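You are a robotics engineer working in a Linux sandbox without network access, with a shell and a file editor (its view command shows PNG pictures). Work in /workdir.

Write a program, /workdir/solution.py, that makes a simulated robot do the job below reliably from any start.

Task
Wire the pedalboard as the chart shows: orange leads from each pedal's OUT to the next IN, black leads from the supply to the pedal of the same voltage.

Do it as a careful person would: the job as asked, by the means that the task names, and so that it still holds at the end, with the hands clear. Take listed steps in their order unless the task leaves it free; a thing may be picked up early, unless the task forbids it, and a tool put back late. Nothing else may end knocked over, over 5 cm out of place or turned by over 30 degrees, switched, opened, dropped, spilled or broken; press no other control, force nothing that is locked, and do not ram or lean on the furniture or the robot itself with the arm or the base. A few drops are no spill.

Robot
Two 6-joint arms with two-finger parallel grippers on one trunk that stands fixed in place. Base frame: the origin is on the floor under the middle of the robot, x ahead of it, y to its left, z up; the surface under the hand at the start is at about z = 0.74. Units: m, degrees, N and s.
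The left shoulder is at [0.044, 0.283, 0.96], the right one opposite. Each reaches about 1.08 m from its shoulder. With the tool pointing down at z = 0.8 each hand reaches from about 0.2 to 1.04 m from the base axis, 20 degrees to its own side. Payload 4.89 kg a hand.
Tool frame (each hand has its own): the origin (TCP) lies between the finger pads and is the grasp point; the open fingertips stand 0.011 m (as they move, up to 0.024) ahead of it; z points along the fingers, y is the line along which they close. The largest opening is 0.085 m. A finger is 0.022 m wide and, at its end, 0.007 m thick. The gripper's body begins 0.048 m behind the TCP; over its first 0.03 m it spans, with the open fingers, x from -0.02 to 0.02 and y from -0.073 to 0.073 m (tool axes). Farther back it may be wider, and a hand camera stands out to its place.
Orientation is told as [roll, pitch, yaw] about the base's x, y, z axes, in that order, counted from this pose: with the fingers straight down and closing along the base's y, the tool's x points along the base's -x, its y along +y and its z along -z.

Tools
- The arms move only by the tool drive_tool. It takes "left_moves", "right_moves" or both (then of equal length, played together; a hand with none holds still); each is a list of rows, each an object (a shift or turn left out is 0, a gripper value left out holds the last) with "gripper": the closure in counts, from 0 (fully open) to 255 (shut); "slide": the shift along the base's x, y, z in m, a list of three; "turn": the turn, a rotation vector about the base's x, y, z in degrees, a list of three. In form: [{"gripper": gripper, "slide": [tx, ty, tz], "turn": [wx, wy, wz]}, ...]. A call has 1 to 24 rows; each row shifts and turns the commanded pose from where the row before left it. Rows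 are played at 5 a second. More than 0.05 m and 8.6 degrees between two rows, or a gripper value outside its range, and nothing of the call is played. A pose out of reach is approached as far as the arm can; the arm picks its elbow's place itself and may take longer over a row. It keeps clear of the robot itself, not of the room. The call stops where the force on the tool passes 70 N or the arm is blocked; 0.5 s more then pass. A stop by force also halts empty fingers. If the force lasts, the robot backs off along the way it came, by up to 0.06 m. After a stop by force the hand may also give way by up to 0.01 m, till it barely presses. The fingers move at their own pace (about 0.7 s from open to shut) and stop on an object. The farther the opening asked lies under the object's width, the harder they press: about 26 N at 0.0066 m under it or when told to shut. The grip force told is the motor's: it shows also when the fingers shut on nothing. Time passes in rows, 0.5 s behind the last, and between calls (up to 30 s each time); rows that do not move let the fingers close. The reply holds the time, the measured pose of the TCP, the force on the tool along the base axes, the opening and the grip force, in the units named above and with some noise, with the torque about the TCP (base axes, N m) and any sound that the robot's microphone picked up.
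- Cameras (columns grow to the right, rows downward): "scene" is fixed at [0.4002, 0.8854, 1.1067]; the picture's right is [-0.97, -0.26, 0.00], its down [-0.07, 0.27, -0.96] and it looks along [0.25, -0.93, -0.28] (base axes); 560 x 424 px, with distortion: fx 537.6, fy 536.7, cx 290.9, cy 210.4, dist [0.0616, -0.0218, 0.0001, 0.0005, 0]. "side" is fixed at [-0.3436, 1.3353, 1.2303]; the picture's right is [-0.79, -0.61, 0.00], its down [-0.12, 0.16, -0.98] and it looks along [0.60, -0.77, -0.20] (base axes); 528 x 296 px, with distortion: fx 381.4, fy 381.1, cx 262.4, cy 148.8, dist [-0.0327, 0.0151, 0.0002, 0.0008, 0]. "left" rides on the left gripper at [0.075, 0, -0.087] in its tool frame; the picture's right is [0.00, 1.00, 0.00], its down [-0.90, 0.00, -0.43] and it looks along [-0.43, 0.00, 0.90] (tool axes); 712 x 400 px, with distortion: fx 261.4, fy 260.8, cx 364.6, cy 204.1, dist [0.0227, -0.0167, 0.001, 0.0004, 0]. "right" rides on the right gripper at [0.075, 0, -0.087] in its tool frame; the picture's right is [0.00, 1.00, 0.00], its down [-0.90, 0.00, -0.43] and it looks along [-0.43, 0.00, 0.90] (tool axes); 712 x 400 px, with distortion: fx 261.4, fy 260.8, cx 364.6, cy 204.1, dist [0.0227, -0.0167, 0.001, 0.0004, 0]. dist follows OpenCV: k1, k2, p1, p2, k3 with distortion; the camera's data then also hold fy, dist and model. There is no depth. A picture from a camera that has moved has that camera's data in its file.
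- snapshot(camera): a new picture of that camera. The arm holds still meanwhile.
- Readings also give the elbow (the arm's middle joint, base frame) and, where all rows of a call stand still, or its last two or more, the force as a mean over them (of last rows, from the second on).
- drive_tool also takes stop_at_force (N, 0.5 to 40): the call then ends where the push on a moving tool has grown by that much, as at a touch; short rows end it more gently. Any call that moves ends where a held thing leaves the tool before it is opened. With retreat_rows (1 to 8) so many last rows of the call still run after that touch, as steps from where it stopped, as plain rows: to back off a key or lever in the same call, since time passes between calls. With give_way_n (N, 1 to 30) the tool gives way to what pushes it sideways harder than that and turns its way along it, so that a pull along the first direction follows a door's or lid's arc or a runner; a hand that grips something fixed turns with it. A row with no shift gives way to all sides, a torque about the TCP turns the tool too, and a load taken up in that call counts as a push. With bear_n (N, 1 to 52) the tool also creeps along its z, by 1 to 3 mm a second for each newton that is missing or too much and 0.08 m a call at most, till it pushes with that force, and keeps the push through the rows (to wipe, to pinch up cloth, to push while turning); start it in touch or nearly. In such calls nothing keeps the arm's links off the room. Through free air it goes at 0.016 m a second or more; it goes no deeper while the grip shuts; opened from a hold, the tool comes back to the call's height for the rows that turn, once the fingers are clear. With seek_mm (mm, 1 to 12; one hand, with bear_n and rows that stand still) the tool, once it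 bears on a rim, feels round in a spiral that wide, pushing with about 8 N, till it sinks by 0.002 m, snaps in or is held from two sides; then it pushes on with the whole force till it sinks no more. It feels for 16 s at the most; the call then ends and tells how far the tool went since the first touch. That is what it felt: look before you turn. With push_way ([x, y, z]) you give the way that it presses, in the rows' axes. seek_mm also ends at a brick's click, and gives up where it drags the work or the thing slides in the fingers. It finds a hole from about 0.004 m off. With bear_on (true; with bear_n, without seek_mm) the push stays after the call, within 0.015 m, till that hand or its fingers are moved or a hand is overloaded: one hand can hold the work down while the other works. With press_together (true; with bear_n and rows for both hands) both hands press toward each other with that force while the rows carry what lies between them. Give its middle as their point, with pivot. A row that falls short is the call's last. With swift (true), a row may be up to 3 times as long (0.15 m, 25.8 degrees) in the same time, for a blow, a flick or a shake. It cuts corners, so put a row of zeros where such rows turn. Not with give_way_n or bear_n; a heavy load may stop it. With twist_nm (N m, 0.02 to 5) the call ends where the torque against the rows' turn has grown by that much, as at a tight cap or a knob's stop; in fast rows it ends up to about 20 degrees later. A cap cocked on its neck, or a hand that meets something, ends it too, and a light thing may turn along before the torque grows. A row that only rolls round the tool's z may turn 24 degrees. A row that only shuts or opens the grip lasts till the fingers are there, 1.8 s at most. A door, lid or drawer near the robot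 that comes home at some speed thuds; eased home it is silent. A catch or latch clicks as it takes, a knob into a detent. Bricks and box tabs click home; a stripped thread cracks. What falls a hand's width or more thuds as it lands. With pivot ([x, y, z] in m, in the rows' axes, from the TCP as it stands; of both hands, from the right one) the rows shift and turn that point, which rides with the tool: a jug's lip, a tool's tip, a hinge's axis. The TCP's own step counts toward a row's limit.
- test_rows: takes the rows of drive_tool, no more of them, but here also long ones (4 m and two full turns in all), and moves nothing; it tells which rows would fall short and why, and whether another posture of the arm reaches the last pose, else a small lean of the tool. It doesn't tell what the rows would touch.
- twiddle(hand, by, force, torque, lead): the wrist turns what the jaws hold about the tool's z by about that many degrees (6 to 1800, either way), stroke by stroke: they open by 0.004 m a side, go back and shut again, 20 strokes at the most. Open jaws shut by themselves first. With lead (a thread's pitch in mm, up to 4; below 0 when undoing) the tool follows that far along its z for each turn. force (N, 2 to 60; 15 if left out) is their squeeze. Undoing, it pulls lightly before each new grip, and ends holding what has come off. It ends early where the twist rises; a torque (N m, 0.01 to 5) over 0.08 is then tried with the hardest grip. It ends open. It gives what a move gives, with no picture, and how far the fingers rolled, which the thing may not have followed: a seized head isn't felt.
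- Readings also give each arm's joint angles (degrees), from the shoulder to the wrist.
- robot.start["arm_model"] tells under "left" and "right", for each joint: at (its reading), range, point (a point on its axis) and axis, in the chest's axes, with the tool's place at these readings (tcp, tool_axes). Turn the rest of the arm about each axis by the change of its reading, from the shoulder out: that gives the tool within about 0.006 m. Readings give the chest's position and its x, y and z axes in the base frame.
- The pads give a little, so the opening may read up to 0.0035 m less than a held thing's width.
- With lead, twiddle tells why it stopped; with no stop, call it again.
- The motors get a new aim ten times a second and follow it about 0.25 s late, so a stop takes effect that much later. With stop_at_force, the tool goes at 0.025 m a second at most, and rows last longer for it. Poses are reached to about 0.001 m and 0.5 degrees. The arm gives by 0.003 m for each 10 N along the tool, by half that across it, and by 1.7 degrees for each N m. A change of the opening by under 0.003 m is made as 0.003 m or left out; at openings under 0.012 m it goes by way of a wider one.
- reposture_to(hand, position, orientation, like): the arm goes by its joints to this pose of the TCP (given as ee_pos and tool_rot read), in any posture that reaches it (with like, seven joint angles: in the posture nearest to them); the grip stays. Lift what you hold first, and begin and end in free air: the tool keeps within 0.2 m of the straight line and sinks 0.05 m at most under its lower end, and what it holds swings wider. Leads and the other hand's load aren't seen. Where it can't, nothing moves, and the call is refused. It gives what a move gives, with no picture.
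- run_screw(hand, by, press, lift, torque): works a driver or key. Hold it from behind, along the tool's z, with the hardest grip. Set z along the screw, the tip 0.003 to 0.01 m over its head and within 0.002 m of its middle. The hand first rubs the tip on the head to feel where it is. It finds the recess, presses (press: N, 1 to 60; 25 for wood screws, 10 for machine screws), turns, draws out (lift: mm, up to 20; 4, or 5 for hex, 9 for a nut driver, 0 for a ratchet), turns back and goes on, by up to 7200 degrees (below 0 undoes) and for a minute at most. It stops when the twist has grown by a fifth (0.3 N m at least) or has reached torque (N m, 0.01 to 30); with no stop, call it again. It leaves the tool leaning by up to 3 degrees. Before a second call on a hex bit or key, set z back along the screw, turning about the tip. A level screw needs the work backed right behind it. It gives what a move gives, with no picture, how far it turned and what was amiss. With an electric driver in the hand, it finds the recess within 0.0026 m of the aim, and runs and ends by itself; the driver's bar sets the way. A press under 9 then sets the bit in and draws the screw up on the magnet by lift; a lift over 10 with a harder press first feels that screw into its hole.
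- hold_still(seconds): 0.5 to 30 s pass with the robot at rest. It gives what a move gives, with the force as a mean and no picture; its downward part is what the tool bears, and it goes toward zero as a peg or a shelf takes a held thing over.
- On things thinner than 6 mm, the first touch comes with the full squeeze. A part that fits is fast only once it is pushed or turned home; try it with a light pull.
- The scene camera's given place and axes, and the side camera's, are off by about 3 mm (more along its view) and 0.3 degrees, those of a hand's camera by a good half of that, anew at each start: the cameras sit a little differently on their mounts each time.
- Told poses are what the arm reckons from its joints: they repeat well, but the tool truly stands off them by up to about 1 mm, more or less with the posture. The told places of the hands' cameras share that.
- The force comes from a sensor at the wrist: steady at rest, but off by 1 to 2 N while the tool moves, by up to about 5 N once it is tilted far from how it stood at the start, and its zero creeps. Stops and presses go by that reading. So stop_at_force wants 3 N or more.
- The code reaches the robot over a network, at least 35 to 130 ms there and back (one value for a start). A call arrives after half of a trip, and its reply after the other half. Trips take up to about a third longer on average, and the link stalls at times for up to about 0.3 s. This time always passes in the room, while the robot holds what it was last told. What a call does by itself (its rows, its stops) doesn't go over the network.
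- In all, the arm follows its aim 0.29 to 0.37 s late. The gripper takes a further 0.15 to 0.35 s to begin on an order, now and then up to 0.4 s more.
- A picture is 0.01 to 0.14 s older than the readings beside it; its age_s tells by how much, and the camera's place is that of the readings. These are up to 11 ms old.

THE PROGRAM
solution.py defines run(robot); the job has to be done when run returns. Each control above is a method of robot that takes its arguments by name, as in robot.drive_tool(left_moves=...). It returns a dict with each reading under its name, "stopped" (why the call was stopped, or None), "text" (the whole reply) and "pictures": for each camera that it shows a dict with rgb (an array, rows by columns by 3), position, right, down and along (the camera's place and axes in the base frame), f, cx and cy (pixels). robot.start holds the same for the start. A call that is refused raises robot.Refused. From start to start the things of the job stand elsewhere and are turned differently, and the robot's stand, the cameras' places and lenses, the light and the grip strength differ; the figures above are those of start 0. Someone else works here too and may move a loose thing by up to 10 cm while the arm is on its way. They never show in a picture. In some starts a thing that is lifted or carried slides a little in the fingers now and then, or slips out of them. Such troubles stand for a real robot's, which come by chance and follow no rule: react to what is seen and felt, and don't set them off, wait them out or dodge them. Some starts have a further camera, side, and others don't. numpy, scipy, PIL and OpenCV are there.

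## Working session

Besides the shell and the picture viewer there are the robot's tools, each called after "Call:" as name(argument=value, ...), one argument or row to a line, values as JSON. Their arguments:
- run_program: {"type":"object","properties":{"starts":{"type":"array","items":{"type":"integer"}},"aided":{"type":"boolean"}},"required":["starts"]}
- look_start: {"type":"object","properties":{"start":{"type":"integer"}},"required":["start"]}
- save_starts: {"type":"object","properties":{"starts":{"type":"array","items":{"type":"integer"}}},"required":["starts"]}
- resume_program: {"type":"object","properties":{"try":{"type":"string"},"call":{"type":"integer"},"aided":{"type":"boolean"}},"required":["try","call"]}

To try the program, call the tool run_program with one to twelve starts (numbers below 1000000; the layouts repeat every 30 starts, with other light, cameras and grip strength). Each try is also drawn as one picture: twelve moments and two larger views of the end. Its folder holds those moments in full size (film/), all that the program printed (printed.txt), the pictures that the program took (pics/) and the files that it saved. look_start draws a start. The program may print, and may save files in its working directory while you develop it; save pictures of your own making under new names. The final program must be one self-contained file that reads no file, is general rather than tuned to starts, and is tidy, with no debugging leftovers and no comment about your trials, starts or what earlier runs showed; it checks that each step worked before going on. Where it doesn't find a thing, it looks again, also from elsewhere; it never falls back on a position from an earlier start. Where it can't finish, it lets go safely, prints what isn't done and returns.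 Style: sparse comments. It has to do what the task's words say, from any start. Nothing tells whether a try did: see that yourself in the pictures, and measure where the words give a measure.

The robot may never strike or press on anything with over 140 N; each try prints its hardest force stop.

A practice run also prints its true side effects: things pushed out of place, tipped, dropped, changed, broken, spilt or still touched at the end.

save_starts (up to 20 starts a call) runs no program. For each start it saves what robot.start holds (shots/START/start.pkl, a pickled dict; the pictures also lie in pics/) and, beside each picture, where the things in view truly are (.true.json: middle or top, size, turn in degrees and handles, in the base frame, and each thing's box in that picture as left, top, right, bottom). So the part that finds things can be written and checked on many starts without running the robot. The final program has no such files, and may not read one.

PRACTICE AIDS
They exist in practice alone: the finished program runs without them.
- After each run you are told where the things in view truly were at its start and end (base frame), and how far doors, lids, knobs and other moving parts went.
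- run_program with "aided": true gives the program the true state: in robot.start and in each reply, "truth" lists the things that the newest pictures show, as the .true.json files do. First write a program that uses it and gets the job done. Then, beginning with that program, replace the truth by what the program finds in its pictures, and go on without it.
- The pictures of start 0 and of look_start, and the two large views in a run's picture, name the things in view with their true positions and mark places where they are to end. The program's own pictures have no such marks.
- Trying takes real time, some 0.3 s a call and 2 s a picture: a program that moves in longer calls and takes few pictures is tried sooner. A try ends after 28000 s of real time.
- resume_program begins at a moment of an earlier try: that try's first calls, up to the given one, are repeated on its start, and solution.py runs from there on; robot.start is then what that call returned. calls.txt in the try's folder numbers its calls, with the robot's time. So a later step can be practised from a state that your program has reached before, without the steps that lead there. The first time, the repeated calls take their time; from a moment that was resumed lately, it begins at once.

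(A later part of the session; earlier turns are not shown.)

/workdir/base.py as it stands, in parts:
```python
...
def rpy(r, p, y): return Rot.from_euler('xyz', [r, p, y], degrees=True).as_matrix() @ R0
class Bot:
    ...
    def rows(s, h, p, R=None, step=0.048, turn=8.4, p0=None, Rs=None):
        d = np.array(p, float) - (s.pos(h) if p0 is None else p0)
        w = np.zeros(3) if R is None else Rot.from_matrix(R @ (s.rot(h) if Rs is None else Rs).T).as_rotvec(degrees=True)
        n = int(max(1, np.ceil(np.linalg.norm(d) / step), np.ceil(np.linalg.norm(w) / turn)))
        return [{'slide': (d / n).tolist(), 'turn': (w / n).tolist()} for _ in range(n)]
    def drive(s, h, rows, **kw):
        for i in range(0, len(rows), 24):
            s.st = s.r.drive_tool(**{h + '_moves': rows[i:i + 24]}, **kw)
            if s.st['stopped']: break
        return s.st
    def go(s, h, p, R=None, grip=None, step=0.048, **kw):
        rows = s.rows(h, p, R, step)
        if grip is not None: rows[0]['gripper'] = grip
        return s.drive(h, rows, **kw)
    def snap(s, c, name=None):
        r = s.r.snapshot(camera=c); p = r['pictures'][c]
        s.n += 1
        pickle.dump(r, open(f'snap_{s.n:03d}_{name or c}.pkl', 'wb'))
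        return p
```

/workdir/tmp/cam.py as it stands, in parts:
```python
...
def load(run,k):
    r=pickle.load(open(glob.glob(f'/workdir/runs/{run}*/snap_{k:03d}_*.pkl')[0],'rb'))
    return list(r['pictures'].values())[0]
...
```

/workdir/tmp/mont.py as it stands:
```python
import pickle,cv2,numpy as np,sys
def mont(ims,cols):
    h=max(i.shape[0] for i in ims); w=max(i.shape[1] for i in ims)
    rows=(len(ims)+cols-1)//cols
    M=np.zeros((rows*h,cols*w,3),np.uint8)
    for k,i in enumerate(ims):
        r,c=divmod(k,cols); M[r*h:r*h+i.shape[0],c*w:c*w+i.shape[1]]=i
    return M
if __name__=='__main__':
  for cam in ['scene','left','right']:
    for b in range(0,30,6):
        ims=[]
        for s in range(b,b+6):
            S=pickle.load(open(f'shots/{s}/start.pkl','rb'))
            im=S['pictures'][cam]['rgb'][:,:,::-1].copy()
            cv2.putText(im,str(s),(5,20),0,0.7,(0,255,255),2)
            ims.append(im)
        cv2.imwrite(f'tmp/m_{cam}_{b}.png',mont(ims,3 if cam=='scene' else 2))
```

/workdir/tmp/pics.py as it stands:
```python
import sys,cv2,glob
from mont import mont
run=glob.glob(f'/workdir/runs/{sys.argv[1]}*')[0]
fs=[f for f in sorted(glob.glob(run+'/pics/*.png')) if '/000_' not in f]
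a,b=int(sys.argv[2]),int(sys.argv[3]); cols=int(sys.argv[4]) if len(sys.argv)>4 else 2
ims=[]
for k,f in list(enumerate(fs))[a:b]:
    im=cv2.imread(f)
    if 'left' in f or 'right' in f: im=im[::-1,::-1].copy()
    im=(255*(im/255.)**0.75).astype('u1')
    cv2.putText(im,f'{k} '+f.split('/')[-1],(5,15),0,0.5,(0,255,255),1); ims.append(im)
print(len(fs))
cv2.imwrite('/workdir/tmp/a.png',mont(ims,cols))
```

Call:
run_program(
  starts=[5,9,17,21,4,24],
  aided=true,
)

```text
start 5: the program ran to its end; ended at 57 s after 34 calls; force stops 0; side effects: none; picture: runs/006_start5/film.png
truly, at the start (base frame, m): patch lead middle [0.629, 0.195, 0.744]; patch plug middle [0.656, 0.307, 0.747], turned 156.0 degrees; patch plug middle [0.691, 0.299, 0.747], turned 157.0 degrees; patch lead middle [0.626, -0.045, 0.743]; patch plug middle [0.599, 0.07, 0.747], turned 12.0 degrees; patch plug middle [0.641, 0.072, 0.747], turned 145.0 degrees; patch lead middle [0.59, -0.331, 0.744]; patch plug middle [0.593, -0.213, 0.747], turned 167.0 degrees; patch plug middle [0.635, -0.221, 0.747], turned 168.0 degrees; power lead middle [0.554, 0.183, 0.743]; power plug middle [0.47, 0.251, 0.746], turned 55.0 degrees; power plug middle [0.502, 0.278, 0.746], turned -162.0 degrees; power lead middle [0.541, -0.013, 0.743]; power plug middle [0.508, 0.09, 0.746], turned 26.0 degrees; power plug middle [0.55, 0.095, 0.746], turned 42.0 degrees; power lead middle [0.533, -0.344, 0.743]
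truly, at the end (base frame, m): patch lead middle [0.359, 0.357, 0.744]; patch plug middle [0.457, 0.509, 0.747], turned 166.0 degrees; patch plug middle [0.364, 0.177, 0.747], turned -172.0 degrees; patch lead middle [0.626, -0.045, 0.743]; patch plug middle [0.599, 0.07, 0.747], turned 12.0 degrees; patch plug middle [0.641, 0.072, 0.747], turned 145.0 degrees; patch lead middle [0.59, -0.331, 0.744]; patch plug middle [0.593, -0.213, 0.747], turned 167.0 degrees; patch plug middle [0.635, -0.221, 0.747], turned 168.0 degrees; power lead middle [0.554, 0.183, 0.743]; power plug middle [0.47, 0.251, 0.746], turned 48.0 degrees; power plug middle [0.502, 0.278, 0.746], turned -155.0 degrees; power lead middle [0.541, -0.013, 0.743]; power plug middle [0.508, 0.09, 0.746], turned 26.0 degrees; power plug middle [0.55, 0.095, 0.746], turned 42.0 degrees; power lead middle [0.533, -0.344, 0.743]
over 4.2 [0.6543, 0.297, 0.8098] [0.0, 0.0, 77.1] F [0.8, 0.2, -0.1] w 0.028 0.1 
down 6.6 [0.6538, 0.2968, 0.7654] [-0.1, 0.0, 77.0] F [-0.5, -0.1, 0.2] w 0.028 0.0 
shut 8.5 [0.6537, 0.2968, 0.7654] [-0.1, 0.0, 77.0] F [-0.2, 0.0, 0.0] w 0.0136 32.0 
lift 10.2 [0.6537, 0.2976, 0.8807] [-0.1, 0.0, 77.0] F [0.2, -0.1, -0.5] w 0.0136 31.5 
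    0.88 [([0.656, 0.309, 0.862], 90), ([0.696, 0.298, 0.747], 90)]
lift 11.7 [0.6537, 0.2972, 0.9796] [-0.1, 0.0, 77.0] F [0.2, 0.3, -0.5] w 0.0136 31.8 
    0.98 [([0.656, 0.308, 0.961], 90), ([0.7, 0.299, 0.752], 74)]
lift 13.4 [0.6536, 0.2969, 1.0798] [-0.1, 0.0, 77.0] F [0.1, -0.1, -0.1] w 0.0136 31.7 
    1.08 [([0.656, 0.308, 1.061], 90), ([0.663, 0.214, 0.772], 28)]
lift 15.0 [0.6538, 0.2969, 1.1599] [-0.1, 0.0, 77.0] F [0.2, 0.1, -0.7] w 0.0136 31.9 
    1.16 [([0.656, 0.308, 1.141], 90), ([0.62, 0.21, 0.804], 1)]
turn 17.9 [0.3996, 0.2499, 1.1599] [0.1, -0.2, 0.0] F [0.1, 0.0, -0.4] w 0.0136 31.8 
    turned [([0.411, 0.25, 1.141], 90), ([0.324, 0.25, 0.802], 3)]
    rest [([0.412, 0.25, 1.141], 90), ([0.363, 0.247, 0.802], 10)]
low 21.8 [0.4195, 0.2505, 1.0403] [0.1, 0.0, 0.0] F [0.1, 0.0, -0.2] w 0.0136 32.1 
    low [([0.431, 0.25, 1.022], 90), ([0.316, 0.256, 0.77], 34)]
low 24.1 [0.5004, 0.2492, 0.9207] [0.1, 0.0, 0.0] F [-0.1, -0.1, -0.4] w 0.0136 31.5 
    low [([0.512, 0.249, 0.902], 90), ([0.308, 0.114, 0.748], 82)]
low 26.4 [0.6009, 0.2504, 0.7992] [0.1, 0.0, 0.0] F [-0.2, -0.3, 0.1] w 0.0136 31.4 
    low [([0.613, 0.25, 0.78], 90), ([0.322, 0.106, 0.747], 90)]
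    wait [([0.613, 0.25, 0.78], 90), ([0.322, 0.106, 0.747], 90)]
side 40.0 [0.4501, 0.3995, 0.8009] [0.1, 0.0, 0.0] F [-0.2, -0.1, -0.2] w 0.0136 31.7 
    side [([0.462, 0.4, 0.782], 90), ([0.362, 0.16, 0.747], 90)]
side 42.3 [0.4503, 0.5005, 0.7997] [0.2, 0.0, 59.9] F [-0.1, 0.0, 0.0] w 0.0136 31.4 
    side [([0.456, 0.511, 0.781], 90), ([0.363, 0.176, 0.747], 90)]
    wait [([0.456, 0.51, 0.781], 90), ([0.363, 0.176, 0.747], 90)]
    released [([0.457, 0.509, 0.747], 87), ([0.364, 0.177, 0.747], 90)]

start 9: the program ran to its end; ended at 60 s after 34 calls; force stops 0; side effects: none; picture: runs/006_start9/film.png
truly, at the start (base frame, m): patch lead middle [0.666, 0.144, 0.743]; patch plug middle [0.707, 0.255, 0.747], turned -27.0 degrees; patch plug middle [0.743, 0.234, 0.747], turned -28.0 degrees; patch lead middle [0.624, -0.13, 0.743]; patch plug middle [0.604, -0.013, 0.747], turned 11.0 degrees; patch plug middle [0.646, -0.013, 0.747], turned 141.0 degrees; patch lead middle [0.638, -0.365, 0.743]; patch plug middle [0.593, -0.255, 0.747], turned 21.0 degrees; patch plug middle [0.634, -0.246, 0.747], turned 155.0 degrees; power lead middle [0.515, 0.093, 0.742]; power plug middle [0.462, 0.166, 0.746], turned 25.0 degrees; power plug middle [0.504, 0.171, 0.746], turned 12.0 degrees; power lead middle [0.571, -0.058, 0.742]; power plug middle [0.526, 0.034, 0.746], turned 169.0 degrees; power plug middle [0.563, 0.053, 0.746], turned 40.0 degrees; power lead middle [0.417, -0.244, 0.743]
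truly, at the end (base frame, m): patch lead middle [0.398, 0.369, 0.75]; patch plug middle [0.452, 0.506, 0.748], turned -71.0 degrees; patch plug middle [0.352, 0.394, 0.747], turned -113.0 degrees; patch lead middle [0.624, -0.13, 0.743]; patch plug middle [0.604, -0.013, 0.747], turned 11.0 degrees; patch plug middle [0.646, -0.013, 0.747], turned 141.0 degrees; patch lead middle [0.638, -0.365, 0.743]; patch plug middle [0.593, -0.255, 0.747], turned 21.0 degrees; patch plug middle [0.634, -0.246, 0.747], turned 155.0 degrees; power lead middle [0.515, 0.093, 0.742]; power plug middle [0.462, 0.166, 0.746], turned 51.0 degrees; power plug middle [0.504, 0.171, 0.746], turned 12.0 degrees; power lead middle [0.571, -0.058, 0.742]; power plug middle [0.526, 0.034, 0.746], turned 168.0 degrees; power plug middle [0.563, 0.053, 0.746], turned 40.0 degrees; power lead middle [0.417, -0.244, 0.743]
over 3.9 [0.7012, 0.2462, 0.8098] [0.3, -0.1, 59.6] F [0.1, 0.0, 0.4] w 0.0284 0.0 
down 6.7 [0.7025, 0.2471, 0.7656] [-0.2, 0.0, 60.0] F [0.0, 0.1, 0.4] w 0.0284 0.1 
shut 8.7 [0.7025, 0.2471, 0.7655] [-0.2, 0.0, 60.1] F [0.2, 0.3, 0.4] w 0.014 31.6 
lift 10.5 [0.7023, 0.2464, 0.8802] [-0.2, 0.0, 60.1] F [0.0, 0.2, -0.8] w 0.014 32.1 
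    0.88 [([0.707, 0.254, 0.862], 90), ([0.749, 0.231, 0.747], 90)]
lift 12.2 [0.7016, 0.2459, 0.9781] [-0.2, -0.1, 60.1] F [-0.2, -2.3, -5.1] w 0.014 31.6 
    0.98 [([0.706, 0.254, 0.96], 90), ([0.752, 0.228, 0.748], 92)]
lift 14.4 [0.7025, 0.2468, 1.0821] [-0.2, 0.0, 60.1] F [0.4, 0.3, -0.2] w 0.0136 31.6 
    1.08 [([0.707, 0.255, 1.064], 94), ([0.636, 0.213, 0.758], 63)]
lift 16.1 [0.7011, 0.2462, 1.1592] [-0.2, 0.0, 60.1] F [0.2, -0.6, -0.4] w 0.0136 31.6 
    1.16 [([0.706, 0.254, 1.141], 94), ([0.704, 0.178, 0.791], 21)]
turn 19.5 [0.4005, 0.2502, 1.1607] [-0.3, 0.2, -0.1] F [0.0, 0.5, -0.5] w 0.014 31.9 
    turned [([0.409, 0.25, 1.143], 94), ([0.332, 0.242, 0.791], 21)]
    rest [([0.409, 0.25, 1.143], 94), ([0.36, 0.218, 0.793], 24)]
low 23.7 [0.4201, 0.2503, 1.0396] [-0.3, 0.2, 0.0] F [0.1, 0.3, -0.1] w 0.0136 32.2 
    low [([0.429, 0.25, 1.022], 94), ([0.327, 0.222, 0.757], 65)]
low 26.2 [0.4994, 0.2503, 0.9202] [-0.3, 0.2, 0.0] F [0.1, 0.1, 0.1] w 0.0136 32.5 
    low [([0.509, 0.25, 0.902], 94), ([0.38, 0.261, 0.748], 82)]
low 28.6 [0.6008, 0.2498, 0.7998] [-0.1, 0.1, 0.0] F [-0.2, -0.3, 0.1] w 0.0136 31.4 
    low [([0.61, 0.25, 0.782], 94), ([0.485, 0.269, 0.747], 86)]
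    wait [([0.61, 0.25, 0.782], 94), ([0.485, 0.269, 0.747], 86)]
side 42.4 [0.4499, 0.4011, 0.7998] [-0.1, 0.1, 0.0] F [0.3, -0.2, -0.4] w 0.0136 31.5 
    side [([0.459, 0.401, 0.782], 94), ([0.344, 0.364, 0.747], 90)]
side 44.9 [0.45, 0.5003, 0.8] [0.1, 0.0, 59.7] F [0.1, 0.1, 0.3] w 0.014 32.3 
    side [([0.455, 0.508, 0.782], 94), ([0.352, 0.394, 0.747], 90)]
    wait [([0.455, 0.508, 0.782], 94), ([0.352, 0.394, 0.747], 90)]
    released [([0.452, 0.506, 0.748], 82), ([0.352, 0.394, 0.747], 90)]

start 17: the program ran to its end; ended at 58 s after 34 calls; force stops 0; side effects: none; picture: runs/006_start17/film.png
truly, at the start (base frame, m): patch lead middle [0.739, 0.226, 0.743]; patch plug middle [0.713, 0.316, 0.747], turned 49.0 degrees; patch plug middle [0.747, 0.34, 0.747], turned 50.0 degrees; patch lead middle [0.634, -0.135, 0.743]; patch plug middle [0.647, -0.017, 0.747], turned -9.0 degrees; patch plug middle [0.688, -0.029, 0.747], turned 129.0 degrees; patch lead middle [0.687, -0.389, 0.743]; patch plug middle [0.662, -0.273, 0.747], turned 10.0 degrees; patch plug middle [0.704, -0.271, 0.747], turned 148.0 degrees; power lead middle [0.53, 0.208, 0.743]; power plug middle [0.561, 0.313, 0.746], turned -1.0 degrees; power plug middle [0.598, 0.293, 0.746], turned -22.0 degrees; power lead middle [0.558, -0.086, 0.743]; power plug middle [0.561, 0.022, 0.746], turned 14.0 degrees; power plug middle [0.602, 0.013, 0.746], turned -7.0 degrees; power lead middle [0.57, -0.365, 0.743]
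truly, at the end (base frame, m): patch lead middle [0.739, 0.226, 0.743]; patch plug middle [0.713, 0.316, 0.747], turned 49.0 degrees; patch plug middle [0.747, 0.34, 0.747], turned 50.0 degrees; patch lead middle [0.634, -0.135, 0.743]; patch plug middle [0.647, -0.017, 0.747], turned -9.0 degrees; patch plug middle [0.688, -0.029, 0.747], turned 129.0 degrees; patch lead middle [0.687, -0.389, 0.743]; patch plug middle [0.662, -0.273, 0.747], turned 10.0 degrees; patch plug middle [0.704, -0.271, 0.747], turned 148.0 degrees; power lead middle [0.406, 0.324, 0.743]; power plug middle [0.449, 0.5, 0.747], turned -44.0 degrees; power plug middle [0.439, 0.143, 0.746], turned 7.0 degrees; power lead middle [0.558, -0.086, 0.743]; power plug middle [0.561, 0.022, 0.746], turned 14.0 degrees; power plug middle [0.602, 0.013, 0.746], turned -7.0 degrees; power lead middle [0.57, -0.365, 0.743]
over 4.0 [0.5602, 0.3114, 0.81] [-0.1, 0.1, 61.7] F [-0.4, -0.2, 0.5] w 0.0284 0.0 
down 6.7 [0.5598, 0.3114, 0.7654] [-0.1, 0.0, 61.7] F [-0.2, 0.1, 0.5] w 0.0284 0.0 
shut 8.6 [0.5599, 0.3114, 0.7654] [0.4, -0.2, 61.6] F [-0.1, -0.1, 0.6] w 0.012 33.9 
lift 10.3 [0.5594, 0.311, 0.8794] [0.4, -0.2, 61.7] F [0.2, -0.2, -0.3] w 0.012 33.6 
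    0.88 [([0.56, 0.312, 0.86], 90), ([0.602, 0.291, 0.746], 90)]
lift 12.2 [0.5601, 0.3114, 0.9798] [0.4, -0.2, 61.6] F [-0.2, -0.3, -0.3] w 0.012 33.9 
    0.98 [([0.561, 0.313, 0.961], 90), ([0.605, 0.29, 0.746], 90)]
lift 14.0 [0.5596, 0.3114, 1.0806] [0.4, -0.2, 61.7] F [0.0, -0.1, -0.3] w 0.012 33.5 
    1.08 [([0.56, 0.313, 1.061], 90), ([0.552, 0.251, 0.759], 37)]
lift 15.6 [0.5609, 0.3112, 1.1594] [0.4, -0.2, 61.6] F [-0.5, -0.2, -0.8] w 0.012 33.9 
    1.16 [([0.562, 0.312, 1.14], 90), ([0.512, 0.263, 0.789], 4)]
turn 18.0 [0.3997, 0.2509, 1.1602] [-0.3, 0.0, -0.2] F [-0.4, 0.1, 0.1] w 0.012 34.1 
    turned [([0.401, 0.251, 1.141], 90), ([0.3, 0.245, 0.793], 6)]
    rest [([0.401, 0.251, 1.141], 90), ([0.375, 0.253, 0.786], 6)]
low 22.1 [0.4203, 0.2503, 1.0407] [-0.3, 0.0, -0.1] F [0.0, 0.0, 0.2] w 0.012 33.6 
    low [([0.422, 0.25, 1.022], 90), ([0.355, 0.258, 0.751], 66)]
low 24.5 [0.5004, 0.2494, 0.9197] [-0.3, 0.0, -0.1] F [-0.2, -0.3, 0.5] w 0.012 33.8 
    low [([0.501, 0.25, 0.9], 90), ([0.444, 0.001, 0.746], 90)]
low 26.9 [0.6007, 0.2506, 0.7998] [-0.3, 0.0, -0.1] F [0.1, 0.1, 0.1] w 0.012 34.1 
    low [([0.602, 0.251, 0.781], 90), ([0.452, 0.001, 0.746], 90)]
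    wait [([0.601, 0.251, 0.781], 90), ([0.452, 0.001, 0.746], 90)]
side 40.6 [0.4493, 0.4, 0.7996] [-0.1, 0.2, -0.1] F [-0.1, -0.2, -0.2] w 0.012 33.4 
    side [([0.45, 0.4, 0.781], 90), ([0.449, 0.087, 0.746], 90)]
side 43.0 [0.4505, 0.5009, 0.8008] [0.1, -0.1, 60.0] F [-0.1, -0.6, -0.3] w 0.012 33.0 
    side [([0.451, 0.502, 0.782], 90), ([0.438, 0.143, 0.746], 90)]
    wait [([0.451, 0.502, 0.782], 90), ([0.438, 0.143, 0.746], 90)]
    released [([0.449, 0.5, 0.747], 85), ([0.439, 0.143, 0.746], 90)]

start 21: the program ran to its end; ended at 57 s after 34 calls; force stops 0; side effects: none; picture: runs/006_start21/film.png
truly, at the start (base frame, m): patch lead middle [0.724, 0.201, 0.743]; patch plug middle [0.701, 0.318, 0.747], turned 9.0 degrees; patch plug middle [0.744, 0.319, 0.747], turned 147.0 degrees; patch lead middle [0.755, -0.121, 0.743]; patch plug middle [0.708, -0.011, 0.747], turned -177.0 degrees; patch plug middle [0.749, -0.002, 0.747], turned -170.0 degrees; patch lead middle [0.699, -0.404, 0.743]; patch plug middle [0.705, -0.286, 0.747], turned -5.0 degrees; patch plug middle [0.746, -0.295, 0.747], turned 133.0 degrees; power lead middle [0.591, 0.125, 0.743]; power plug middle [0.576, 0.232, 0.746], turned 24.0 degrees; power plug middle [0.618, 0.23, 0.746], turned 3.0 degrees; power lead middle [0.631, -0.098, 0.743]; power plug middle [0.615, 0.009, 0.746], turned 24.0 degrees; power plug middle [0.657, 0.007, 0.746], turned 3.0 degrees; power lead middle [0.59, -0.324, 0.743]
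truly, at the end (base frame, m): patch lead middle [0.724, 0.201, 0.743]; patch plug middle [0.701, 0.318, 0.747], turned 9.0 degrees; patch plug middle [0.744, 0.319, 0.747], turned 147.0 degrees; patch lead middle [0.755, -0.121, 0.743]; patch plug middle [0.708, -0.011, 0.747], turned -177.0 degrees; patch plug middle [0.749, -0.002, 0.747], turned -170.0 degrees; patch lead middle [0.699, -0.404, 0.743]; patch plug middle [0.705, -0.286, 0.747], turned -5.0 degrees; patch plug middle [0.746, -0.295, 0.747], turned 133.0 degrees; power lead middle [0.401, 0.326, 0.743]; power plug middle [0.451, 0.501, 0.747], turned -103.0 degrees; power plug middle [0.43, 0.146, 0.746], turned -167.0 degrees; power lead middle [0.631, -0.098, 0.743]; power plug middle [0.615, 0.009, 0.746], turned 24.0 degrees; power plug middle [0.657, 0.007, 0.746], turned 3.0 degrees; power lead middle [0.59, -0.324, 0.743]
over 4.0 [0.5759, 0.2293, 0.8092] [0.1, 0.3, 87.2] F [0.5, 0.1, 0.3] w 0.0281 0.0 
down 6.4 [0.5767, 0.2297, 0.7658] [-0.2, -0.3, 87.1] F [-0.3, -0.5, 0.1] w 0.0281 0.1 
shut 8.3 [0.5767, 0.2297, 0.7658] [-0.2, -0.3, 87.1] F [-0.4, -0.3, 0.2] w 0.012 31.3 
lift 10.0 [0.5754, 0.2306, 0.8795] [-0.1, -0.3, 87.1] F [-0.2, -0.4, -0.6] w 0.012 30.9 
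    0.88 [([0.575, 0.233, 0.86], 91), ([0.622, 0.23, 0.746], 90)]
lift 11.7 [0.5752, 0.2305, 0.9804] [-0.1, -0.3, 87.1] F [-0.1, 0.0, -0.6] w 0.012 30.5 
    0.98 [([0.575, 0.233, 0.961], 91), ([0.625, 0.23, 0.746], 90)]
lift 13.3 [0.5761, 0.23, 1.0801] [-0.2, -0.3, 87.1] F [0.1, -0.1, -0.6] w 0.012 31.4 
    1.08 [([0.576, 0.233, 1.06], 91), ([0.601, 0.182, 0.758], 41)]
lift 14.8 [0.5765, 0.2303, 1.1599] [-0.2, -0.3, 87.1] F [0.5, -0.3, -0.4] w 0.012 31.0 
    1.16 [([0.576, 0.233, 1.14], 91), ([0.545, 0.16, 0.789], 5)]
turn 17.8 [0.4003, 0.2494, 1.1604] [0.2, 0.1, 0.0] F [0.1, -0.6, -0.2] w 0.0117 30.7 
    turned [([0.403, 0.25, 1.141], 91), ([0.377, 0.269, 0.786], 8)]
    rest [([0.403, 0.249, 1.14], 91), ([0.331, 0.231, 0.787], 3)]
low 21.7 [0.4201, 0.2495, 1.0404] [0.2, 0.1, 0.1] F [-0.1, -0.2, 0.0] w 0.0117 30.1 
    low [([0.423, 0.25, 1.02], 91), ([0.356, 0.271, 0.751], 66)]
low 24.2 [0.5007, 0.2513, 0.9204] [0.2, 0.1, 0.1] F [-0.9, 0.0, 0.4] w 0.0117 30.7 
    low [([0.503, 0.251, 0.901], 91), ([0.418, 0.148, 0.746], 90)]
low 26.5 [0.5993, 0.2494, 0.8003] [0.2, 0.1, 0.1] F [0.0, 0.1, 0.1] w 0.0117 30.8 
    low [([0.602, 0.25, 0.78], 91), ([0.434, 0.121, 0.746], 90)]
    wait [([0.601, 0.25, 0.781], 91), ([0.434, 0.121, 0.746], 90)]
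side 40.1 [0.4495, 0.4001, 0.8003] [0.2, 0.2, 0.1] F [0.2, -0.2, -0.1] w 0.0117 30.5 
    side [([0.452, 0.4, 0.781], 91), ([0.434, 0.121, 0.746], 90)]
side 42.5 [0.4508, 0.5006, 0.8003] [0.0, -0.2, 60.1] F [0.0, -0.5, 0.2] w 0.012 30.9 
    side [([0.452, 0.503, 0.781], 92), ([0.43, 0.146, 0.746], 90)]
    wait [([0.452, 0.503, 0.781], 92), ([0.43, 0.146, 0.746], 90)]
    released [([0.451, 0.501, 0.747], 84), ([0.43, 0.146, 0.746], 90)]

start 4: the program ran to its end; ended at 58 s after 34 calls; force stops 0; side effects: none; picture: runs/006_start4/film.png
truly, at the start (base frame, m): patch lead middle [0.746, 0.256, 0.743]; patch plug middle [0.675, 0.351, 0.747], turned 34.0 degrees; patch plug middle [0.713, 0.37, 0.747], turned -155.0 degrees; patch lead middle [0.648, -0.039, 0.743]; patch plug middle [0.597, 0.068, 0.747], turned 23.0 degrees; patch plug middle [0.638, 0.08, 0.747], turned 159.0 degrees; patch lead middle [0.635, -0.354, 0.743]; patch plug middle [0.597, -0.241, 0.747], turned 16.0 degrees; patch plug middle [0.639, -0.235, 0.747], turned 155.0 degrees; power lead middle [0.56, 0.284, 0.743]; power plug middle [0.537, 0.39, 0.746], turned 27.0 degrees; power plug middle [0.579, 0.391, 0.746], turned 7.0 degrees; power lead middle [0.47, -0.029, 0.743]; power plug middle [0.488, 0.078, 0.746], turned 6.0 degrees; power plug middle [0.527, 0.064, 0.746], turned -15.0 degrees; power lead middle [0.474, -0.245, 0.743]
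truly, at the end (base frame, m): patch lead middle [0.746, 0.256, 0.743]; patch plug middle [0.675, 0.351, 0.747], turned 34.0 degrees; patch plug middle [0.713, 0.37, 0.747], turned -155.0 degrees; patch lead middle [0.648, -0.039, 0.743]; patch plug middle [0.597, 0.068, 0.747], turned 23.0 degrees; patch plug middle [0.638, 0.08, 0.747], turned 159.0 degrees; patch lead middle [0.635, -0.354, 0.743]; patch plug middle [0.597, -0.241, 0.747], turned 16.0 degrees; patch plug middle [0.639, -0.235, 0.747], turned 155.0 degrees; power lead middle [0.412, 0.322, 0.743]; power plug middle [0.449, 0.502, 0.746], turned -31.0 degrees; power plug middle [0.44, 0.138, 0.746], turned 11.0 degrees; power lead middle [0.47, -0.029, 0.743]; power plug middle [0.488, 0.078, 0.746], turned -3.0 degrees; power plug middle [0.527, 0.064, 0.746], turned 31.0 degrees; power lead middle [0.474, -0.245, 0.743]
over 4.8 [0.5364, 0.3887, 0.8101] [-0.2, 0.1, 91.5] F [0.8, -0.3, -0.3] w 0.028 0.1 
down 7.3 [0.5368, 0.3877, 0.7654] [-0.1, 0.0, 91.4] F [0.6, -0.8, -0.8] w 0.028 0.0 
shut 9.2 [0.5368, 0.3878, 0.7652] [-0.1, 0.0, 91.4] F [0.7, -0.8, -0.7] w 0.012 36.7 
lift 10.9 [0.5366, 0.3877, 0.8806] [-0.1, 0.0, 91.4] F [0.0, -0.5, -1.5] w 0.012 36.6 
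    0.88 [([0.536, 0.39, 0.861], 90), ([0.584, 0.391, 0.746], 90)]
lift 12.5 [0.537, 0.3881, 0.9801] [0.3, -0.3, 91.4] F [1.0, -0.9, -1.1] w 0.012 36.8 
    0.98 [([0.537, 0.391, 0.961], 91), ([0.586, 0.392, 0.746], 90)]
lift 14.1 [0.5367, 0.3881, 1.0794] [0.3, -0.3, 91.4] F [0.9, -0.5, -0.8] w 0.012 37.3 
    1.08 [([0.536, 0.391, 1.06], 91), ([0.586, 0.394, 0.751], 65)]
lift 15.6 [0.538, 0.388, 1.1603] [0.3, -0.3, 91.4] F [1.0, -0.1, -1.5] w 0.012 37.1 
    1.16 [([0.538, 0.391, 1.141], 91), ([0.589, 0.421, 0.799], 21)]
turn 18.6 [0.4006, 0.2506, 1.1607] [-0.1, 0.2, 0.0] F [0.4, 0.0, -1.7] w 0.012 36.4 
    turned [([0.403, 0.251, 1.142], 90), ([0.318, 0.199, 0.794], 9)]
    rest [([0.403, 0.251, 1.141], 90), ([0.378, 0.294, 0.789], 11)]
low 22.6 [0.4193, 0.2496, 1.0403] [-0.1, 0.2, 0.0] F [0.7, -0.1, -0.9] w 0.012 36.5 
    low [([0.422, 0.25, 1.021], 90), ([0.349, 0.277, 0.751], 66)]
low 25.0 [0.5007, 0.2505, 0.9201] [-0.1, 0.2, 0.1] F [0.1, -0.4, -1.0] w 0.012 36.8 
    low [([0.503, 0.251, 0.901], 90), ([0.382, 0.029, 0.751], 67)]
low 27.3 [0.5998, 0.2506, 0.7999] [-0.1, 0.2, 0.0] F [-0.2, -0.6, 0.0] w 0.012 36.6 
    low [([0.602, 0.25, 0.781], 90), ([0.434, -0.034, 0.746], 90)]
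    wait [([0.602, 0.25, 0.781], 90), ([0.434, -0.034, 0.746], 90)]
side 41.0 [0.45, 0.3994, 0.8004] [-0.1, 0.2, 0.1] F [1.0, -0.7, -0.8] w 0.012 37.1 
    side [([0.452, 0.399, 0.781], 90), ([0.45, 0.078, 0.746], 90)]
side 43.3 [0.4503, 0.5004, 0.8005] [0.0, -0.1, 59.5] F [0.8, -0.3, -1.2] w 0.012 36.5 
    side [([0.451, 0.502, 0.781], 90), ([0.441, 0.138, 0.746], 90)]
    wait [([0.451, 0.502, 0.781], 90), ([0.441, 0.138, 0.746], 90)]
    released [([0.449, 0.502, 0.746], 90), ([0.44, 0.138, 0.746], 90)]

start 24: the program ran to its end; ended at 58 s after 34 calls; force stops 0; side effects: none; picture: runs/006_start24/film.png
truly, at the start (base frame, m): patch lead middle [0.59, 0.272, 0.743]; patch plug middle [0.624, 0.381, 0.747], turned -16.0 degrees; patch plug middle [0.664, 0.367, 0.747], turned -14.0 degrees; patch lead middle [0.569, -0.065, 0.743]; patch plug middle [0.549, 0.039, 0.747], turned -3.0 degrees; patch plug middle [0.591, 0.033, 0.747], turned 14.0 degrees; patch lead middle [0.584, -0.243, 0.743]; patch plug middle [0.547, -0.13, 0.747], turned 112.0 degrees; patch plug middle [0.589, -0.124, 0.747], turned 61.0 degrees; power lead middle [0.54, 0.34, 0.743]; power plug middle [0.509, 0.444, 0.746], turned 26.0 degrees; power plug middle [0.551, 0.448, 0.746], turned 23.0 degrees; power lead middle [0.388, -0.059, 0.743]; power plug middle [0.425, 0.043, 0.746], turned -5.0 degrees; power plug middle [0.461, 0.021, 0.746], turned -25.0 degrees; power lead middle [0.477, -0.317, 0.743]
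truly, at the end (base frame, m): patch lead middle [0.368, 0.354, 0.743]; patch plug middle [0.455, 0.504, 0.747], turned 160.0 degrees; patch plug middle [0.396, 0.182, 0.747], turned -153.0 degrees; patch lead middle [0.569, -0.065, 0.743]; patch plug middle [0.549, 0.039, 0.747], turned -3.0 degrees; patch plug middle [0.591, 0.033, 0.747], turned 25.0 degrees; patch lead middle [0.584, -0.243, 0.743]; patch plug middle [0.547, -0.13, 0.747], turned 112.0 degrees; patch plug middle [0.589, -0.124, 0.747], turned 61.0 degrees; power lead middle [0.54, 0.34, 0.743]; power plug middle [0.509, 0.444, 0.746], turned 26.0 degrees; power plug middle [0.551, 0.448, 0.746], turned 23.0 degrees; power lead middle [0.388, -0.059, 0.743]; power plug middle [0.425, 0.043, 0.746], turned -5.0 degrees; power plug middle [0.461, 0.021, 0.746], turned -25.0 degrees; power lead middle [0.477, -0.317, 0.743]
over 4.5 [0.6203, 0.3724, 0.8094] [0.0, 0.1, 70.8] F [-0.2, -0.2, 0.1] w 0.0283 0.0 
down 7.0 [0.6212, 0.3717, 0.7655] [-0.1, 0.1, 70.8] F [-0.5, 0.6, -0.4] w 0.0283 0.0 
shut 9.1 [0.6211, 0.3717, 0.7655] [-0.1, 0.1, 70.8] F [-0.5, 0.6, -0.4] w 0.0139 39.6 
lift 10.8 [0.6208, 0.3713, 0.8805] [0.0, 0.1, 70.8] F [-0.6, -0.2, -1.2] w 0.0139 40.0 
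    0.88 [([0.624, 0.381, 0.862], 90), ([0.669, 0.365, 0.747], 90)]
lift 12.3 [0.62, 0.3715, 0.98] [-0.1, 0.0, 70.8] F [-0.7, -0.2, -0.6] w 0.0139 39.8 
    0.98 [([0.623, 0.381, 0.962], 90), ([0.671, 0.365, 0.748], 82)]
lift 14.1 [0.6212, 0.3715, 1.0802] [-0.1, 0.0, 70.8] F [-0.4, -0.1, -0.9] w 0.0139 39.7 
    1.08 [([0.624, 0.381, 1.062], 90), ([0.63, 0.303, 0.769], 39)]
lift 15.7 [0.6205, 0.3717, 1.1596] [-0.1, 0.0, 70.8] F [-0.8, -0.1, -0.9] w 0.0139 39.7 
    1.16 [([0.624, 0.381, 1.141], 90), ([0.612, 0.283, 0.81], 16)]
turn 18.6 [0.3998, 0.2494, 1.1591] [0.2, -0.3, -0.2] F [0.0, 0.0, -0.5] w 0.0139 39.8 
    turned [([0.41, 0.249, 1.141], 90), ([0.31, 0.256, 0.806], 11)]
    rest [([0.411, 0.249, 1.141], 90), ([0.333, 0.235, 0.805], 16)]
low 22.5 [0.4201, 0.2502, 1.0396] [0.2, -0.2, -0.2] F [-0.5, 0.5, -0.3] w 0.0139 39.2 
    low [([0.431, 0.25, 1.021], 90), ([0.326, 0.245, 0.764], 51)]
low 24.9 [0.5, 0.2504, 0.9195] [0.2, -0.2, -0.2] F [-0.6, -0.1, -0.6] w 0.0139 39.7 
    low [([0.511, 0.25, 0.901], 90), ([0.356, 0.119, 0.748], 82)]
low 27.3 [0.5931, 0.2496, 0.7991] [0.3, 0.6, -0.2] F [-22.7, 1.4, 3.0] w 0.0137 39.6 
    low [([0.602, 0.249, 0.783], 100), ([0.372, 0.09, 0.747], 90)]
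    wait [([0.602, 0.249, 0.783], 100), ([0.372, 0.09, 0.747], 90)]
side 40.8 [0.457, 0.3997, 0.8014] [0.2, -0.2, -0.2] F [0.0, -0.5, -1.1] w 0.0137 39.9 
    side [([0.466, 0.399, 0.786], 101), ([0.397, 0.17, 0.747], 90)]
side 43.2 [0.45, 0.4999, 0.8002] [0.2, 0.2, 60.1] F [0.4, 0.3, -1.2] w 0.0137 39.8 
    side [([0.454, 0.507, 0.784], 100), ([0.396, 0.182, 0.747], 90)]
    wait [([0.454, 0.507, 0.784], 100), ([0.396, 0.182, 0.747], 90)]
    released [([0.455, 0.504, 0.747], 89), ([0.396, 0.182, 0.747], 90)]
```

```bash
cd /workdir; sed -n 18,32p runs/004_start0/calls.txt; cat base.py > solution.py; cat >> solution.py <<'E'
def show(tag, r, h='left'):
    print(tag, r['clock'], r[h+'_ee_pos'], r[h+'_tool_rot'], 'F', r[h+'_ft_force'], 'T', r[h+'_wrist_torque'], 'w', r[h+'_grip_width'], (r['stopped'] or '')[:20], [l for l in r['text'].split('\n') if not l.startswith(('left','right','chest','clock','stopped'))])
def run(robot):
    b = Bot(robot)
    Z=[{}]
    L='left'
    show('0', robot.hold_still(seconds=0.5)); 
    b.go('right',[0.6,-0.2,0.9],rpy(0,0,0))
    u=np.array([1,-0.03,0.])
    for i in range(17):
        show(i, b.drive(L,[{'slide':(u*0.002).tolist()}]+Z*2))
        if b.st['left_ft_force'][0]<-25: break
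    r=robot.snapshot(camera='left'); print([t['centre'] for t in r['truth'] if t['name']=='patch plug'])
    for i in range(12):
        show(-i, b.drive(L,[{'slide':(-u*0.0015).tolist()}]+Z*2))
E
```

```text
18 25.9 s snapshot
19 27.4 s drive_tool
20 27.4 s snapshot
21 27.5 s snapshot
22 30.6 s drive_tool
23 30.6 s snapshot
24 30.7 s snapshot
25 31.9 s drive_tool
26 33.0 s drive_tool
27 33.1 s snapshot
28 33.3 s snapshot
29 33.4 s snapshot
30 34.8 s drive_tool
31 35.9 s drive_tool
32 35.9 s snapshot
```

Call:
resume_program(
  try="004_start0",
  call=31,
  aided=true,
)

```text
start 0: the program ran to its end; ended at 76 s after 32 calls; force stops 0; side effects: patch lead2 a is still touched; picture: runs/007_start0/film.png
truly, at the start (base frame, m): patch lead middle [0.714, 0.265, 0.743]; patch plug middle [0.716, 0.38, 0.747], turned 1.0 degrees; patch plug middle [0.758, 0.378, 0.747], turned 4.0 degrees; patch lead middle [0.679, -0.027, 0.748]; patch plug middle [0.665, 0.09, 0.747], turned -170.0 degrees; patch plug middle [0.712, 0.08, 0.748], turned 173.0 degrees; patch lead middle [0.666, -0.303, 0.743]; patch plug middle [0.654, -0.185, 0.747], turned 3.0 degrees; patch plug middle [0.696, -0.188, 0.747], turned 142.0 degrees; power lead middle [0.48, 0.108, 0.743]; power plug middle [0.524, 0.207, 0.746], turned -9.0 degrees; power plug middle [0.559, 0.183, 0.746], turned -30.0 degrees; power lead middle [0.62, -0.055, 0.743]; power plug middle [0.55, 0.029, 0.746], turned 40.0 degrees; power plug middle [0.587, 0.048, 0.746], turned -162.0 degrees; power lead middle [0.444, -0.201, 0.743]
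truly, at the end (base frame, m): patch lead middle [0.714, 0.265, 0.743]; patch plug middle [0.716, 0.38, 0.747], turned 1.0 degrees; patch plug middle [0.758, 0.378, 0.747], turned 4.0 degrees; patch lead middle [0.6, 0.115, 0.756]; patch plug middle [0.725, 0.106, 0.776], turned 95.0 degrees; patch plug middle [0.702, 0.114, 0.747], turned 68.0 degrees; patch lead middle [0.666, -0.303, 0.743]; patch plug middle [0.654, -0.185, 0.747], turned 3.0 degrees; patch plug middle [0.696, -0.188, 0.747], turned 142.0 degrees; power lead middle [0.48, 0.108, 0.743]; power plug middle [0.524, 0.207, 0.746], turned -9.0 degrees; power plug middle [0.559, 0.183, 0.746], turned -30.0 degrees; power lead middle [0.62, -0.055, 0.743]; power plug middle [0.55, 0.029, 0.746], turned 58.0 degrees; power plug middle [0.587, 0.048, 0.746], turned -173.0 degrees; power lead middle [0.444, -0.201, 0.743]
0.3, 0.3, -1.7] F [-4.8, 5.0, 1.9] T [0.11, -0.09, 0.18] w 0.014  []
7 49.9 [0.711, 0.1067, 0.794] [0.2, 0.3, -1.8] F [-4.7, 4.5, 1.9] T [0.09, -0.11, 0.1] w 0.014  []
8 51.1 [0.7111, 0.1067, 0.7941] [0.3, 0.4, -1.8] F [-9.0, 5.9, 2.6] T [0.11, -0.07, 0.14] w 0.014  []
9 52.4 [0.7124, 0.1064, 0.7944] [0.2, 0.5, -1.9] F [-11.4, 4.9, 2.9] T [0.13, -0.01, 0.1] w 0.014  []
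10 53.6 [0.7134, 0.1064, 0.7944] [0.4, 0.6, -1.8] F [-16.3, 6.9, 5.8] T [0.19, -0.04, 0.14] w 0.014  []
11 54.9 [0.714, 0.1065, 0.7944] [0.4, 0.8, -1.9] F [-19.2, 6.8, 4.9] T [0.16, 0.0, 0.14] w 0.014  []
12 56.1 [0.7188, 0.1067, 0.7941] [0.3, 0.6, -1.9] F [-11.3, 5.4, 3.2] T [0.15, 0.02, 0.08] w 0.0136  []
13 57.4 [0.7209, 0.1064, 0.7942] [0.3, 0.6, -1.9] F [-11.6, 6.6, 3.6] T [0.16, 0.04, 0.09] w 0.0136  []
14 58.6 [0.7235, 0.1063, 0.7941] [0.4, 0.6, -1.7] F [-10.2, 6.5, 2.6] T [0.18, -0.02, 0.16] w 0.0136  ['heard: snap']
15 59.9 [0.7241, 0.1064, 0.7942] [0.3, 0.6, -1.9] F [-12.3, 5.2, 3.8] T [0.15, 0.02, 0.11] w 0.0136  []
16 61.2 [0.7242, 0.1063, 0.7943] [0.4, 0.8, -1.8] F [-18.2, 7.0, 4.9] T [0.22, 0.04, 0.13] w 0.0136  []
[[0.716, 0.38, 0.747], [0.758, 0.378, 0.747], [0.733, 0.106, 0.776], [0.702, 0.114, 0.747], [0.654, -0.185, 0.747], [0.696, -0.188, 0.747]]
0 62.5 [0.7242, 0.1063, 0.7943] [0.4, 0.8, -1.8] F [-15.3, 7.5, 4.1] T [0.21, 0.06, 0.13] w 0.0136  []
-1 63.7 [0.7241, 0.1063, 0.7942] [0.3, 0.6, -1.9] F [-11.4, 5.7, 3.2] T [0.14, 0.04, 0.11] w 0.0136  []
-2 65.0 [0.7241, 0.1063, 0.7941] [0.3, 0.5, -1.8] F [-5.5, 6.0, 2.0] T [0.16, 0.0, 0.11] w 0.0136  []
-3 66.2 [0.724, 0.1063, 0.794] [0.3, 0.3, -1.8] F [-2.5, 6.1, 1.4] T [0.18, -0.03, 0.11] w 0.0136  []
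-4 67.5 [0.7239, 0.1064, 0.7939] [0.2, 0.1, -1.8] F [3.9, 4.2, 0.0] T [0.18, -0.08, 0.09] w 0.0136  []
-5 68.7 [0.7238, 0.1063, 0.7939] [0.2, -0.1, -1.8] F [6.8, 4.6, -0.6] T [0.15, -0.11, 0.11] w 0.0136  []
-6 70.0 [0.7226, 0.1065, 0.7938] [0.2, -0.2, -1.8] F [10.5, 3.2, -1.7] T [0.13, -0.17, 0.08] w 0.0136  []
-7 71.2 [0.7214, 0.1063, 0.7937] [0.2, -0.2, -1.8] F [10.8, 3.0, -1.5] T [0.13, -0.1, 0.08] w 0.0136  []
-8 72.5 [0.72, 0.1064, 0.7937] [0.2, -0.2, -1.8] F [10.8, 3.3, -1.6] T [0.1, -0.09, 0.1] w 0.0136  []
-9 73.7 [0.7189, 0.1063, 0.7938] [0.2, -0.2, -1.8] F [10.5, 3.3, -2.1] T [0.1, -0.09, 0.09] w 0.0136  []
-10 75.0 [0.7173, 0.1066, 0.7937] [0.2, -0.2, -1.8] F [10.8, 3.4, -1.9] T [0.11, -0.07, 0.11] w 0.0136  []
-11 76.2 [0.716, 0.1064, 0.7937] [0.2, -0.2, -1.8] F [10.6, 3.2, -1.8] T [0.11, -0.08, 0.1] w 0.0136  []
```

```bash
cd /workdir; head -10 runs/007_start0/printed.txt; python3 tmp/pics.py 007 -1 100 1
```

```text
0 36.9 [0.6962, 0.1067, 0.7937] [0.0, 0.1, -2.0] F [-0.1, 0.2, 0.9] T [0.04, -0.01, 0.04] w 0.014  []
0 41.1 [0.6983, 0.107, 0.7941] [0.1, 0.1, -1.8] F [-1.2, 2.2, 0.7] T [0.1, -0.1, 0.14] w 0.0136  []
1 42.4 [0.6992, 0.107, 0.7941] [0.1, 0.2, -1.8] F [-1.7, 2.3, 0.7] T [0.11, -0.12, 0.15] w 0.014  []
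2 43.6 [0.7013, 0.107, 0.7941] [0.2, 0.2, -1.7] F [-2.3, 3.9, 1.4] T [0.13, -0.12, 0.19] w 0.014  []
3 44.9 [0.7036, 0.1069, 0.7943] [0.2, 0.2, -1.8] F [-2.9, 2.9, 1.1] T [0.07, -0.11, 0.15] w 0.014  []
4 46.1 [0.7047, 0.1067, 0.7943] [0.3, 0.3, -1.7] F [-5.3, 4.7, 2.0] T [0.14, -0.1, 0.2] w 0.014  []
5 47.4 [0.706, 0.1067, 0.7943] [0.3, 0.4, -1.7] F [-8.1, 4.5, 2.8] T [0.16, -0.09, 0.18] w 0.014  []
6 48.6 [0.7087, 0.1065, 0.7941] [0.3, 0.3, -1.7] F [-4.8, 5.0, 1.9] T [0.11, -0.09, 0.18] w 0.014  []
7 49.9 [0.711, 0.1067, 0.794] [0.2, 0.3, -1.8] F [-4.7, 4.5, 1.9] T [0.09, -0.11, 0.1] w 0.014  []
8 51.1 [0.7111, 0.1067, 0.7941] [0.3, 0.4, -1.8] F [-9.0, 5.9, 2.6] T [0.11, -0.07, 0.14] w 0.014  []
1
```

View /workdir/tmp/a.png

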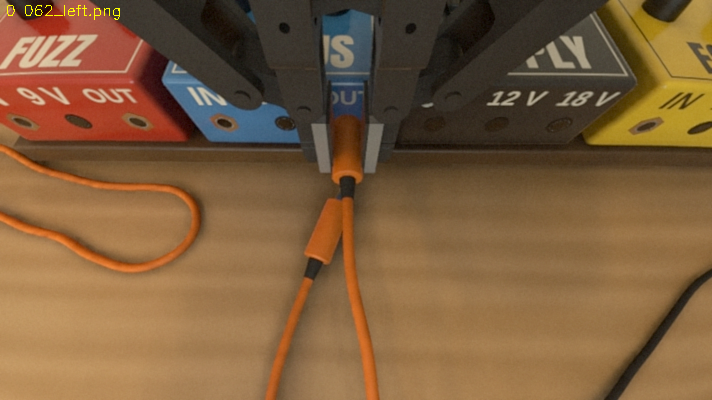

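```bash
cd /workdir; cat > coarse.py <<'E'
def project(cam, P):
    c = (np.asarray(P) - cam['position']) @ np.array([cam['right'], cam['down'], cam['along']]).T
    z = np.maximum(c[..., 2], 1e-3)
    x, y = c[..., 0] / z, c[..., 1] / z
    k1, k2, p1, p2, k3 = cam['dist']
    r2 = x * x + y * y
    d = 1 + r2 * (k1 + r2 * (k2 + r2 * k3))
    u = cam['f'] * (x * d + 2 * p1 * x * y + p2 * (r2 + 2 * x * x)) + cam['cx']
    v = cam['fy'] * (y * d + p1 * (r2 + 2 * y * y) + 2 * p2 * x * y) + cam['cy']
    return np.stack([np.where(r2 < 3.2, u, -99), v], -1)
def coarse(cams, z=0.74):
    res = 0.004
    X, Y = np.meshgrid(np.arange(0.45, 1.05, res), np.arange(-0.65, 0.65, res), indexing='ij')
    maps = np.zeros((4,) + X.shape, 'f4')
    for c in cams:
        uv = project(c, np.stack([X, Y, X * 0 + z + 0.058], -1)).astype('f4')
        im = cv2.remap(c['rgb'], uv, None, cv2.INTER_LINEAR).astype('f4') + 4
        r, g, b = im[..., 0], im[..., 1], im[..., 2]
        m = [(g < 0.42 * r) & (b > 0.55 * g) & (r > 60), (b > 1.35 * r) & (b > 1.1 * g) & (b > 50), (g > 0.72 * r) & (b < 0.3 * g) & (r > 70), (g > 1.3 * r) & (g > 1.25 * b) & (g > 40)]
        maps = np.maximum(maps, np.array(m, 'f4'))
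    maps = [cv2.blur(m, (24, 30)) for m in maps]
    best = (0,)
    for a in np.radians(np.arange(-20, 20.1, 1)):
        s = sum(cv2.warpAffine(m, np.array([[1, 0, k * 0.1075 * np.cos(a) / res], [0, 1, -k * 0.1075 * np.sin(a) / res]]), m.shape[::-1], flags=cv2.WARP_INVERSE_MAP + 1) for m, k in zip(maps, (2, 1, -1, -2)))
        i = np.unravel_index(s.argmax(), s.shape)
        if s[i] > best[0]: best = (s[i], X[i] - 0.058 * np.cos(a), Y[i] - 0.058 * np.sin(a), a)
    return best
E
cat base.py coarse.py > tmp/c.py; cat >> tmp/c.py <<'E'
for s in range(30):
    S=pickle.load(open(f'/workdir/shots/{s}/start.pkl','rb'))
    print(s,np.round(coarse([S['pictures'][k] for k in ('left','right')]),3))
E
python3 tmp/c.py
cat base.py coarse.py > solution.py; cat >> solution.py <<'E'
def run(robot):
    b = Bot(robot)
    Z=[{}]
    def both(pl,pr,Rl,Rr,grip=None):
        a=b.rows('left',pl,Rl); c=b.rows('right',pr,Rr); n=max(len(a),len(c))+1
        if grip is not None: a[0]['gripper']=c[0]['gripper']=grip
        b.st=robot.drive_tool(left_moves=a+Z*(n-len(a)),right_moves=c+Z*(n-len(c)))
        print(b.st['left_ee_pos'],b.st['right_ee_pos'],b.st['stopped'])
    R=rpy(0,10,0)
    both([0.39,0.24,0.98],[0.39,-0.26,0.98],R,R); b.snap('left'); b.snap('right')
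    both([0.63,0.22,0.98],[0.63,-0.24,0.98],R,R); c=[b.snap('left'), b.snap('right')]
    sc,x,y,a=coarse(c+[robot.start['pictures'][k] for k in ('left','right')]); print(sc,x,y,a)
    R=rpy(0,-35,0)
    both([x-0.07,y+0.14,0.85],[x-0.07,y-0.14,0.85],R,R); b.snap('left'); b.snap('right')
    both([x-0.05,y+0.0,0.845],[x-0.12,y-0.30,0.90],R,rpy(0,-25,30)); b.snap('left'); b.snap('right')
    both([x-0.12,y+0.30,0.90],[x-0.05,y+0.0,0.845],rpy(0,-25,-30),R); b.snap('left'); b.snap('right')
    R=rpy(0,0,0)
    both([0.42,0.24,0.90],[0.42,-0.26,0.90],R,R,210); b.snap('left'); b.snap('right')
E
```

```text
0 [ 2.933  0.72   0.034 -0.07 ]
1 [ 2.825  0.624 -0.139 -0.052]
2 [ 2.873  0.632 -0.064 -0.035]
3 [ 2.668  0.672 -0.005  0.052]
4 [ 2.942  0.68  -0.02  -0.035]
5 [ 3.009  0.664 -0.047  0.017]
6 [ 2.627  0.712 -0.049 -0.017]
7 [ 3.093e+00  6.240e-01 -3.000e-03  1.700e-02]
8 [ 2.95   0.684  0.031 -0.017]
9 [ 3.014  0.672 -0.117  0.052]
10 [ 2.796  0.628  0.005 -0.052]
11 [2.865 0.76  0.027 0.052]
12 [ 2.916  0.672 -0.101 -0.017]
13 [ 3.195  0.684  0.007 -0.017]
14 [ 2.835  0.76   0.004 -0.035]
15 [3.036 0.684 0.008 0.035]
16 [ 2.889  0.66  -0.024  0.035]
17 [ 3.028  0.728 -0.038 -0.07 ]
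18 [ 2.935  0.732 -0.05   0.   ]
19 [ 2.603  0.764 -0.148 -0.035]
20 [ 2.972  0.712  0.033 -0.052]
21 [ 2.727  0.772 -0.06  -0.035]
22 [ 2.936  0.688 -0.075  0.017]
23 [ 2.948  0.632 -0.078  0.   ]
24 [3.056 0.628 0.034 0.   ]
25 [ 3.103  0.668 -0.017 -0.017]
26 [ 3.204  0.716  0.039 -0.017]
27 [ 2.856  0.736 -0.006  0.   ]
28 [2.69  0.788 0.042 0.   ]
29 [ 3.016  0.624 -0.066  0.   ]
```

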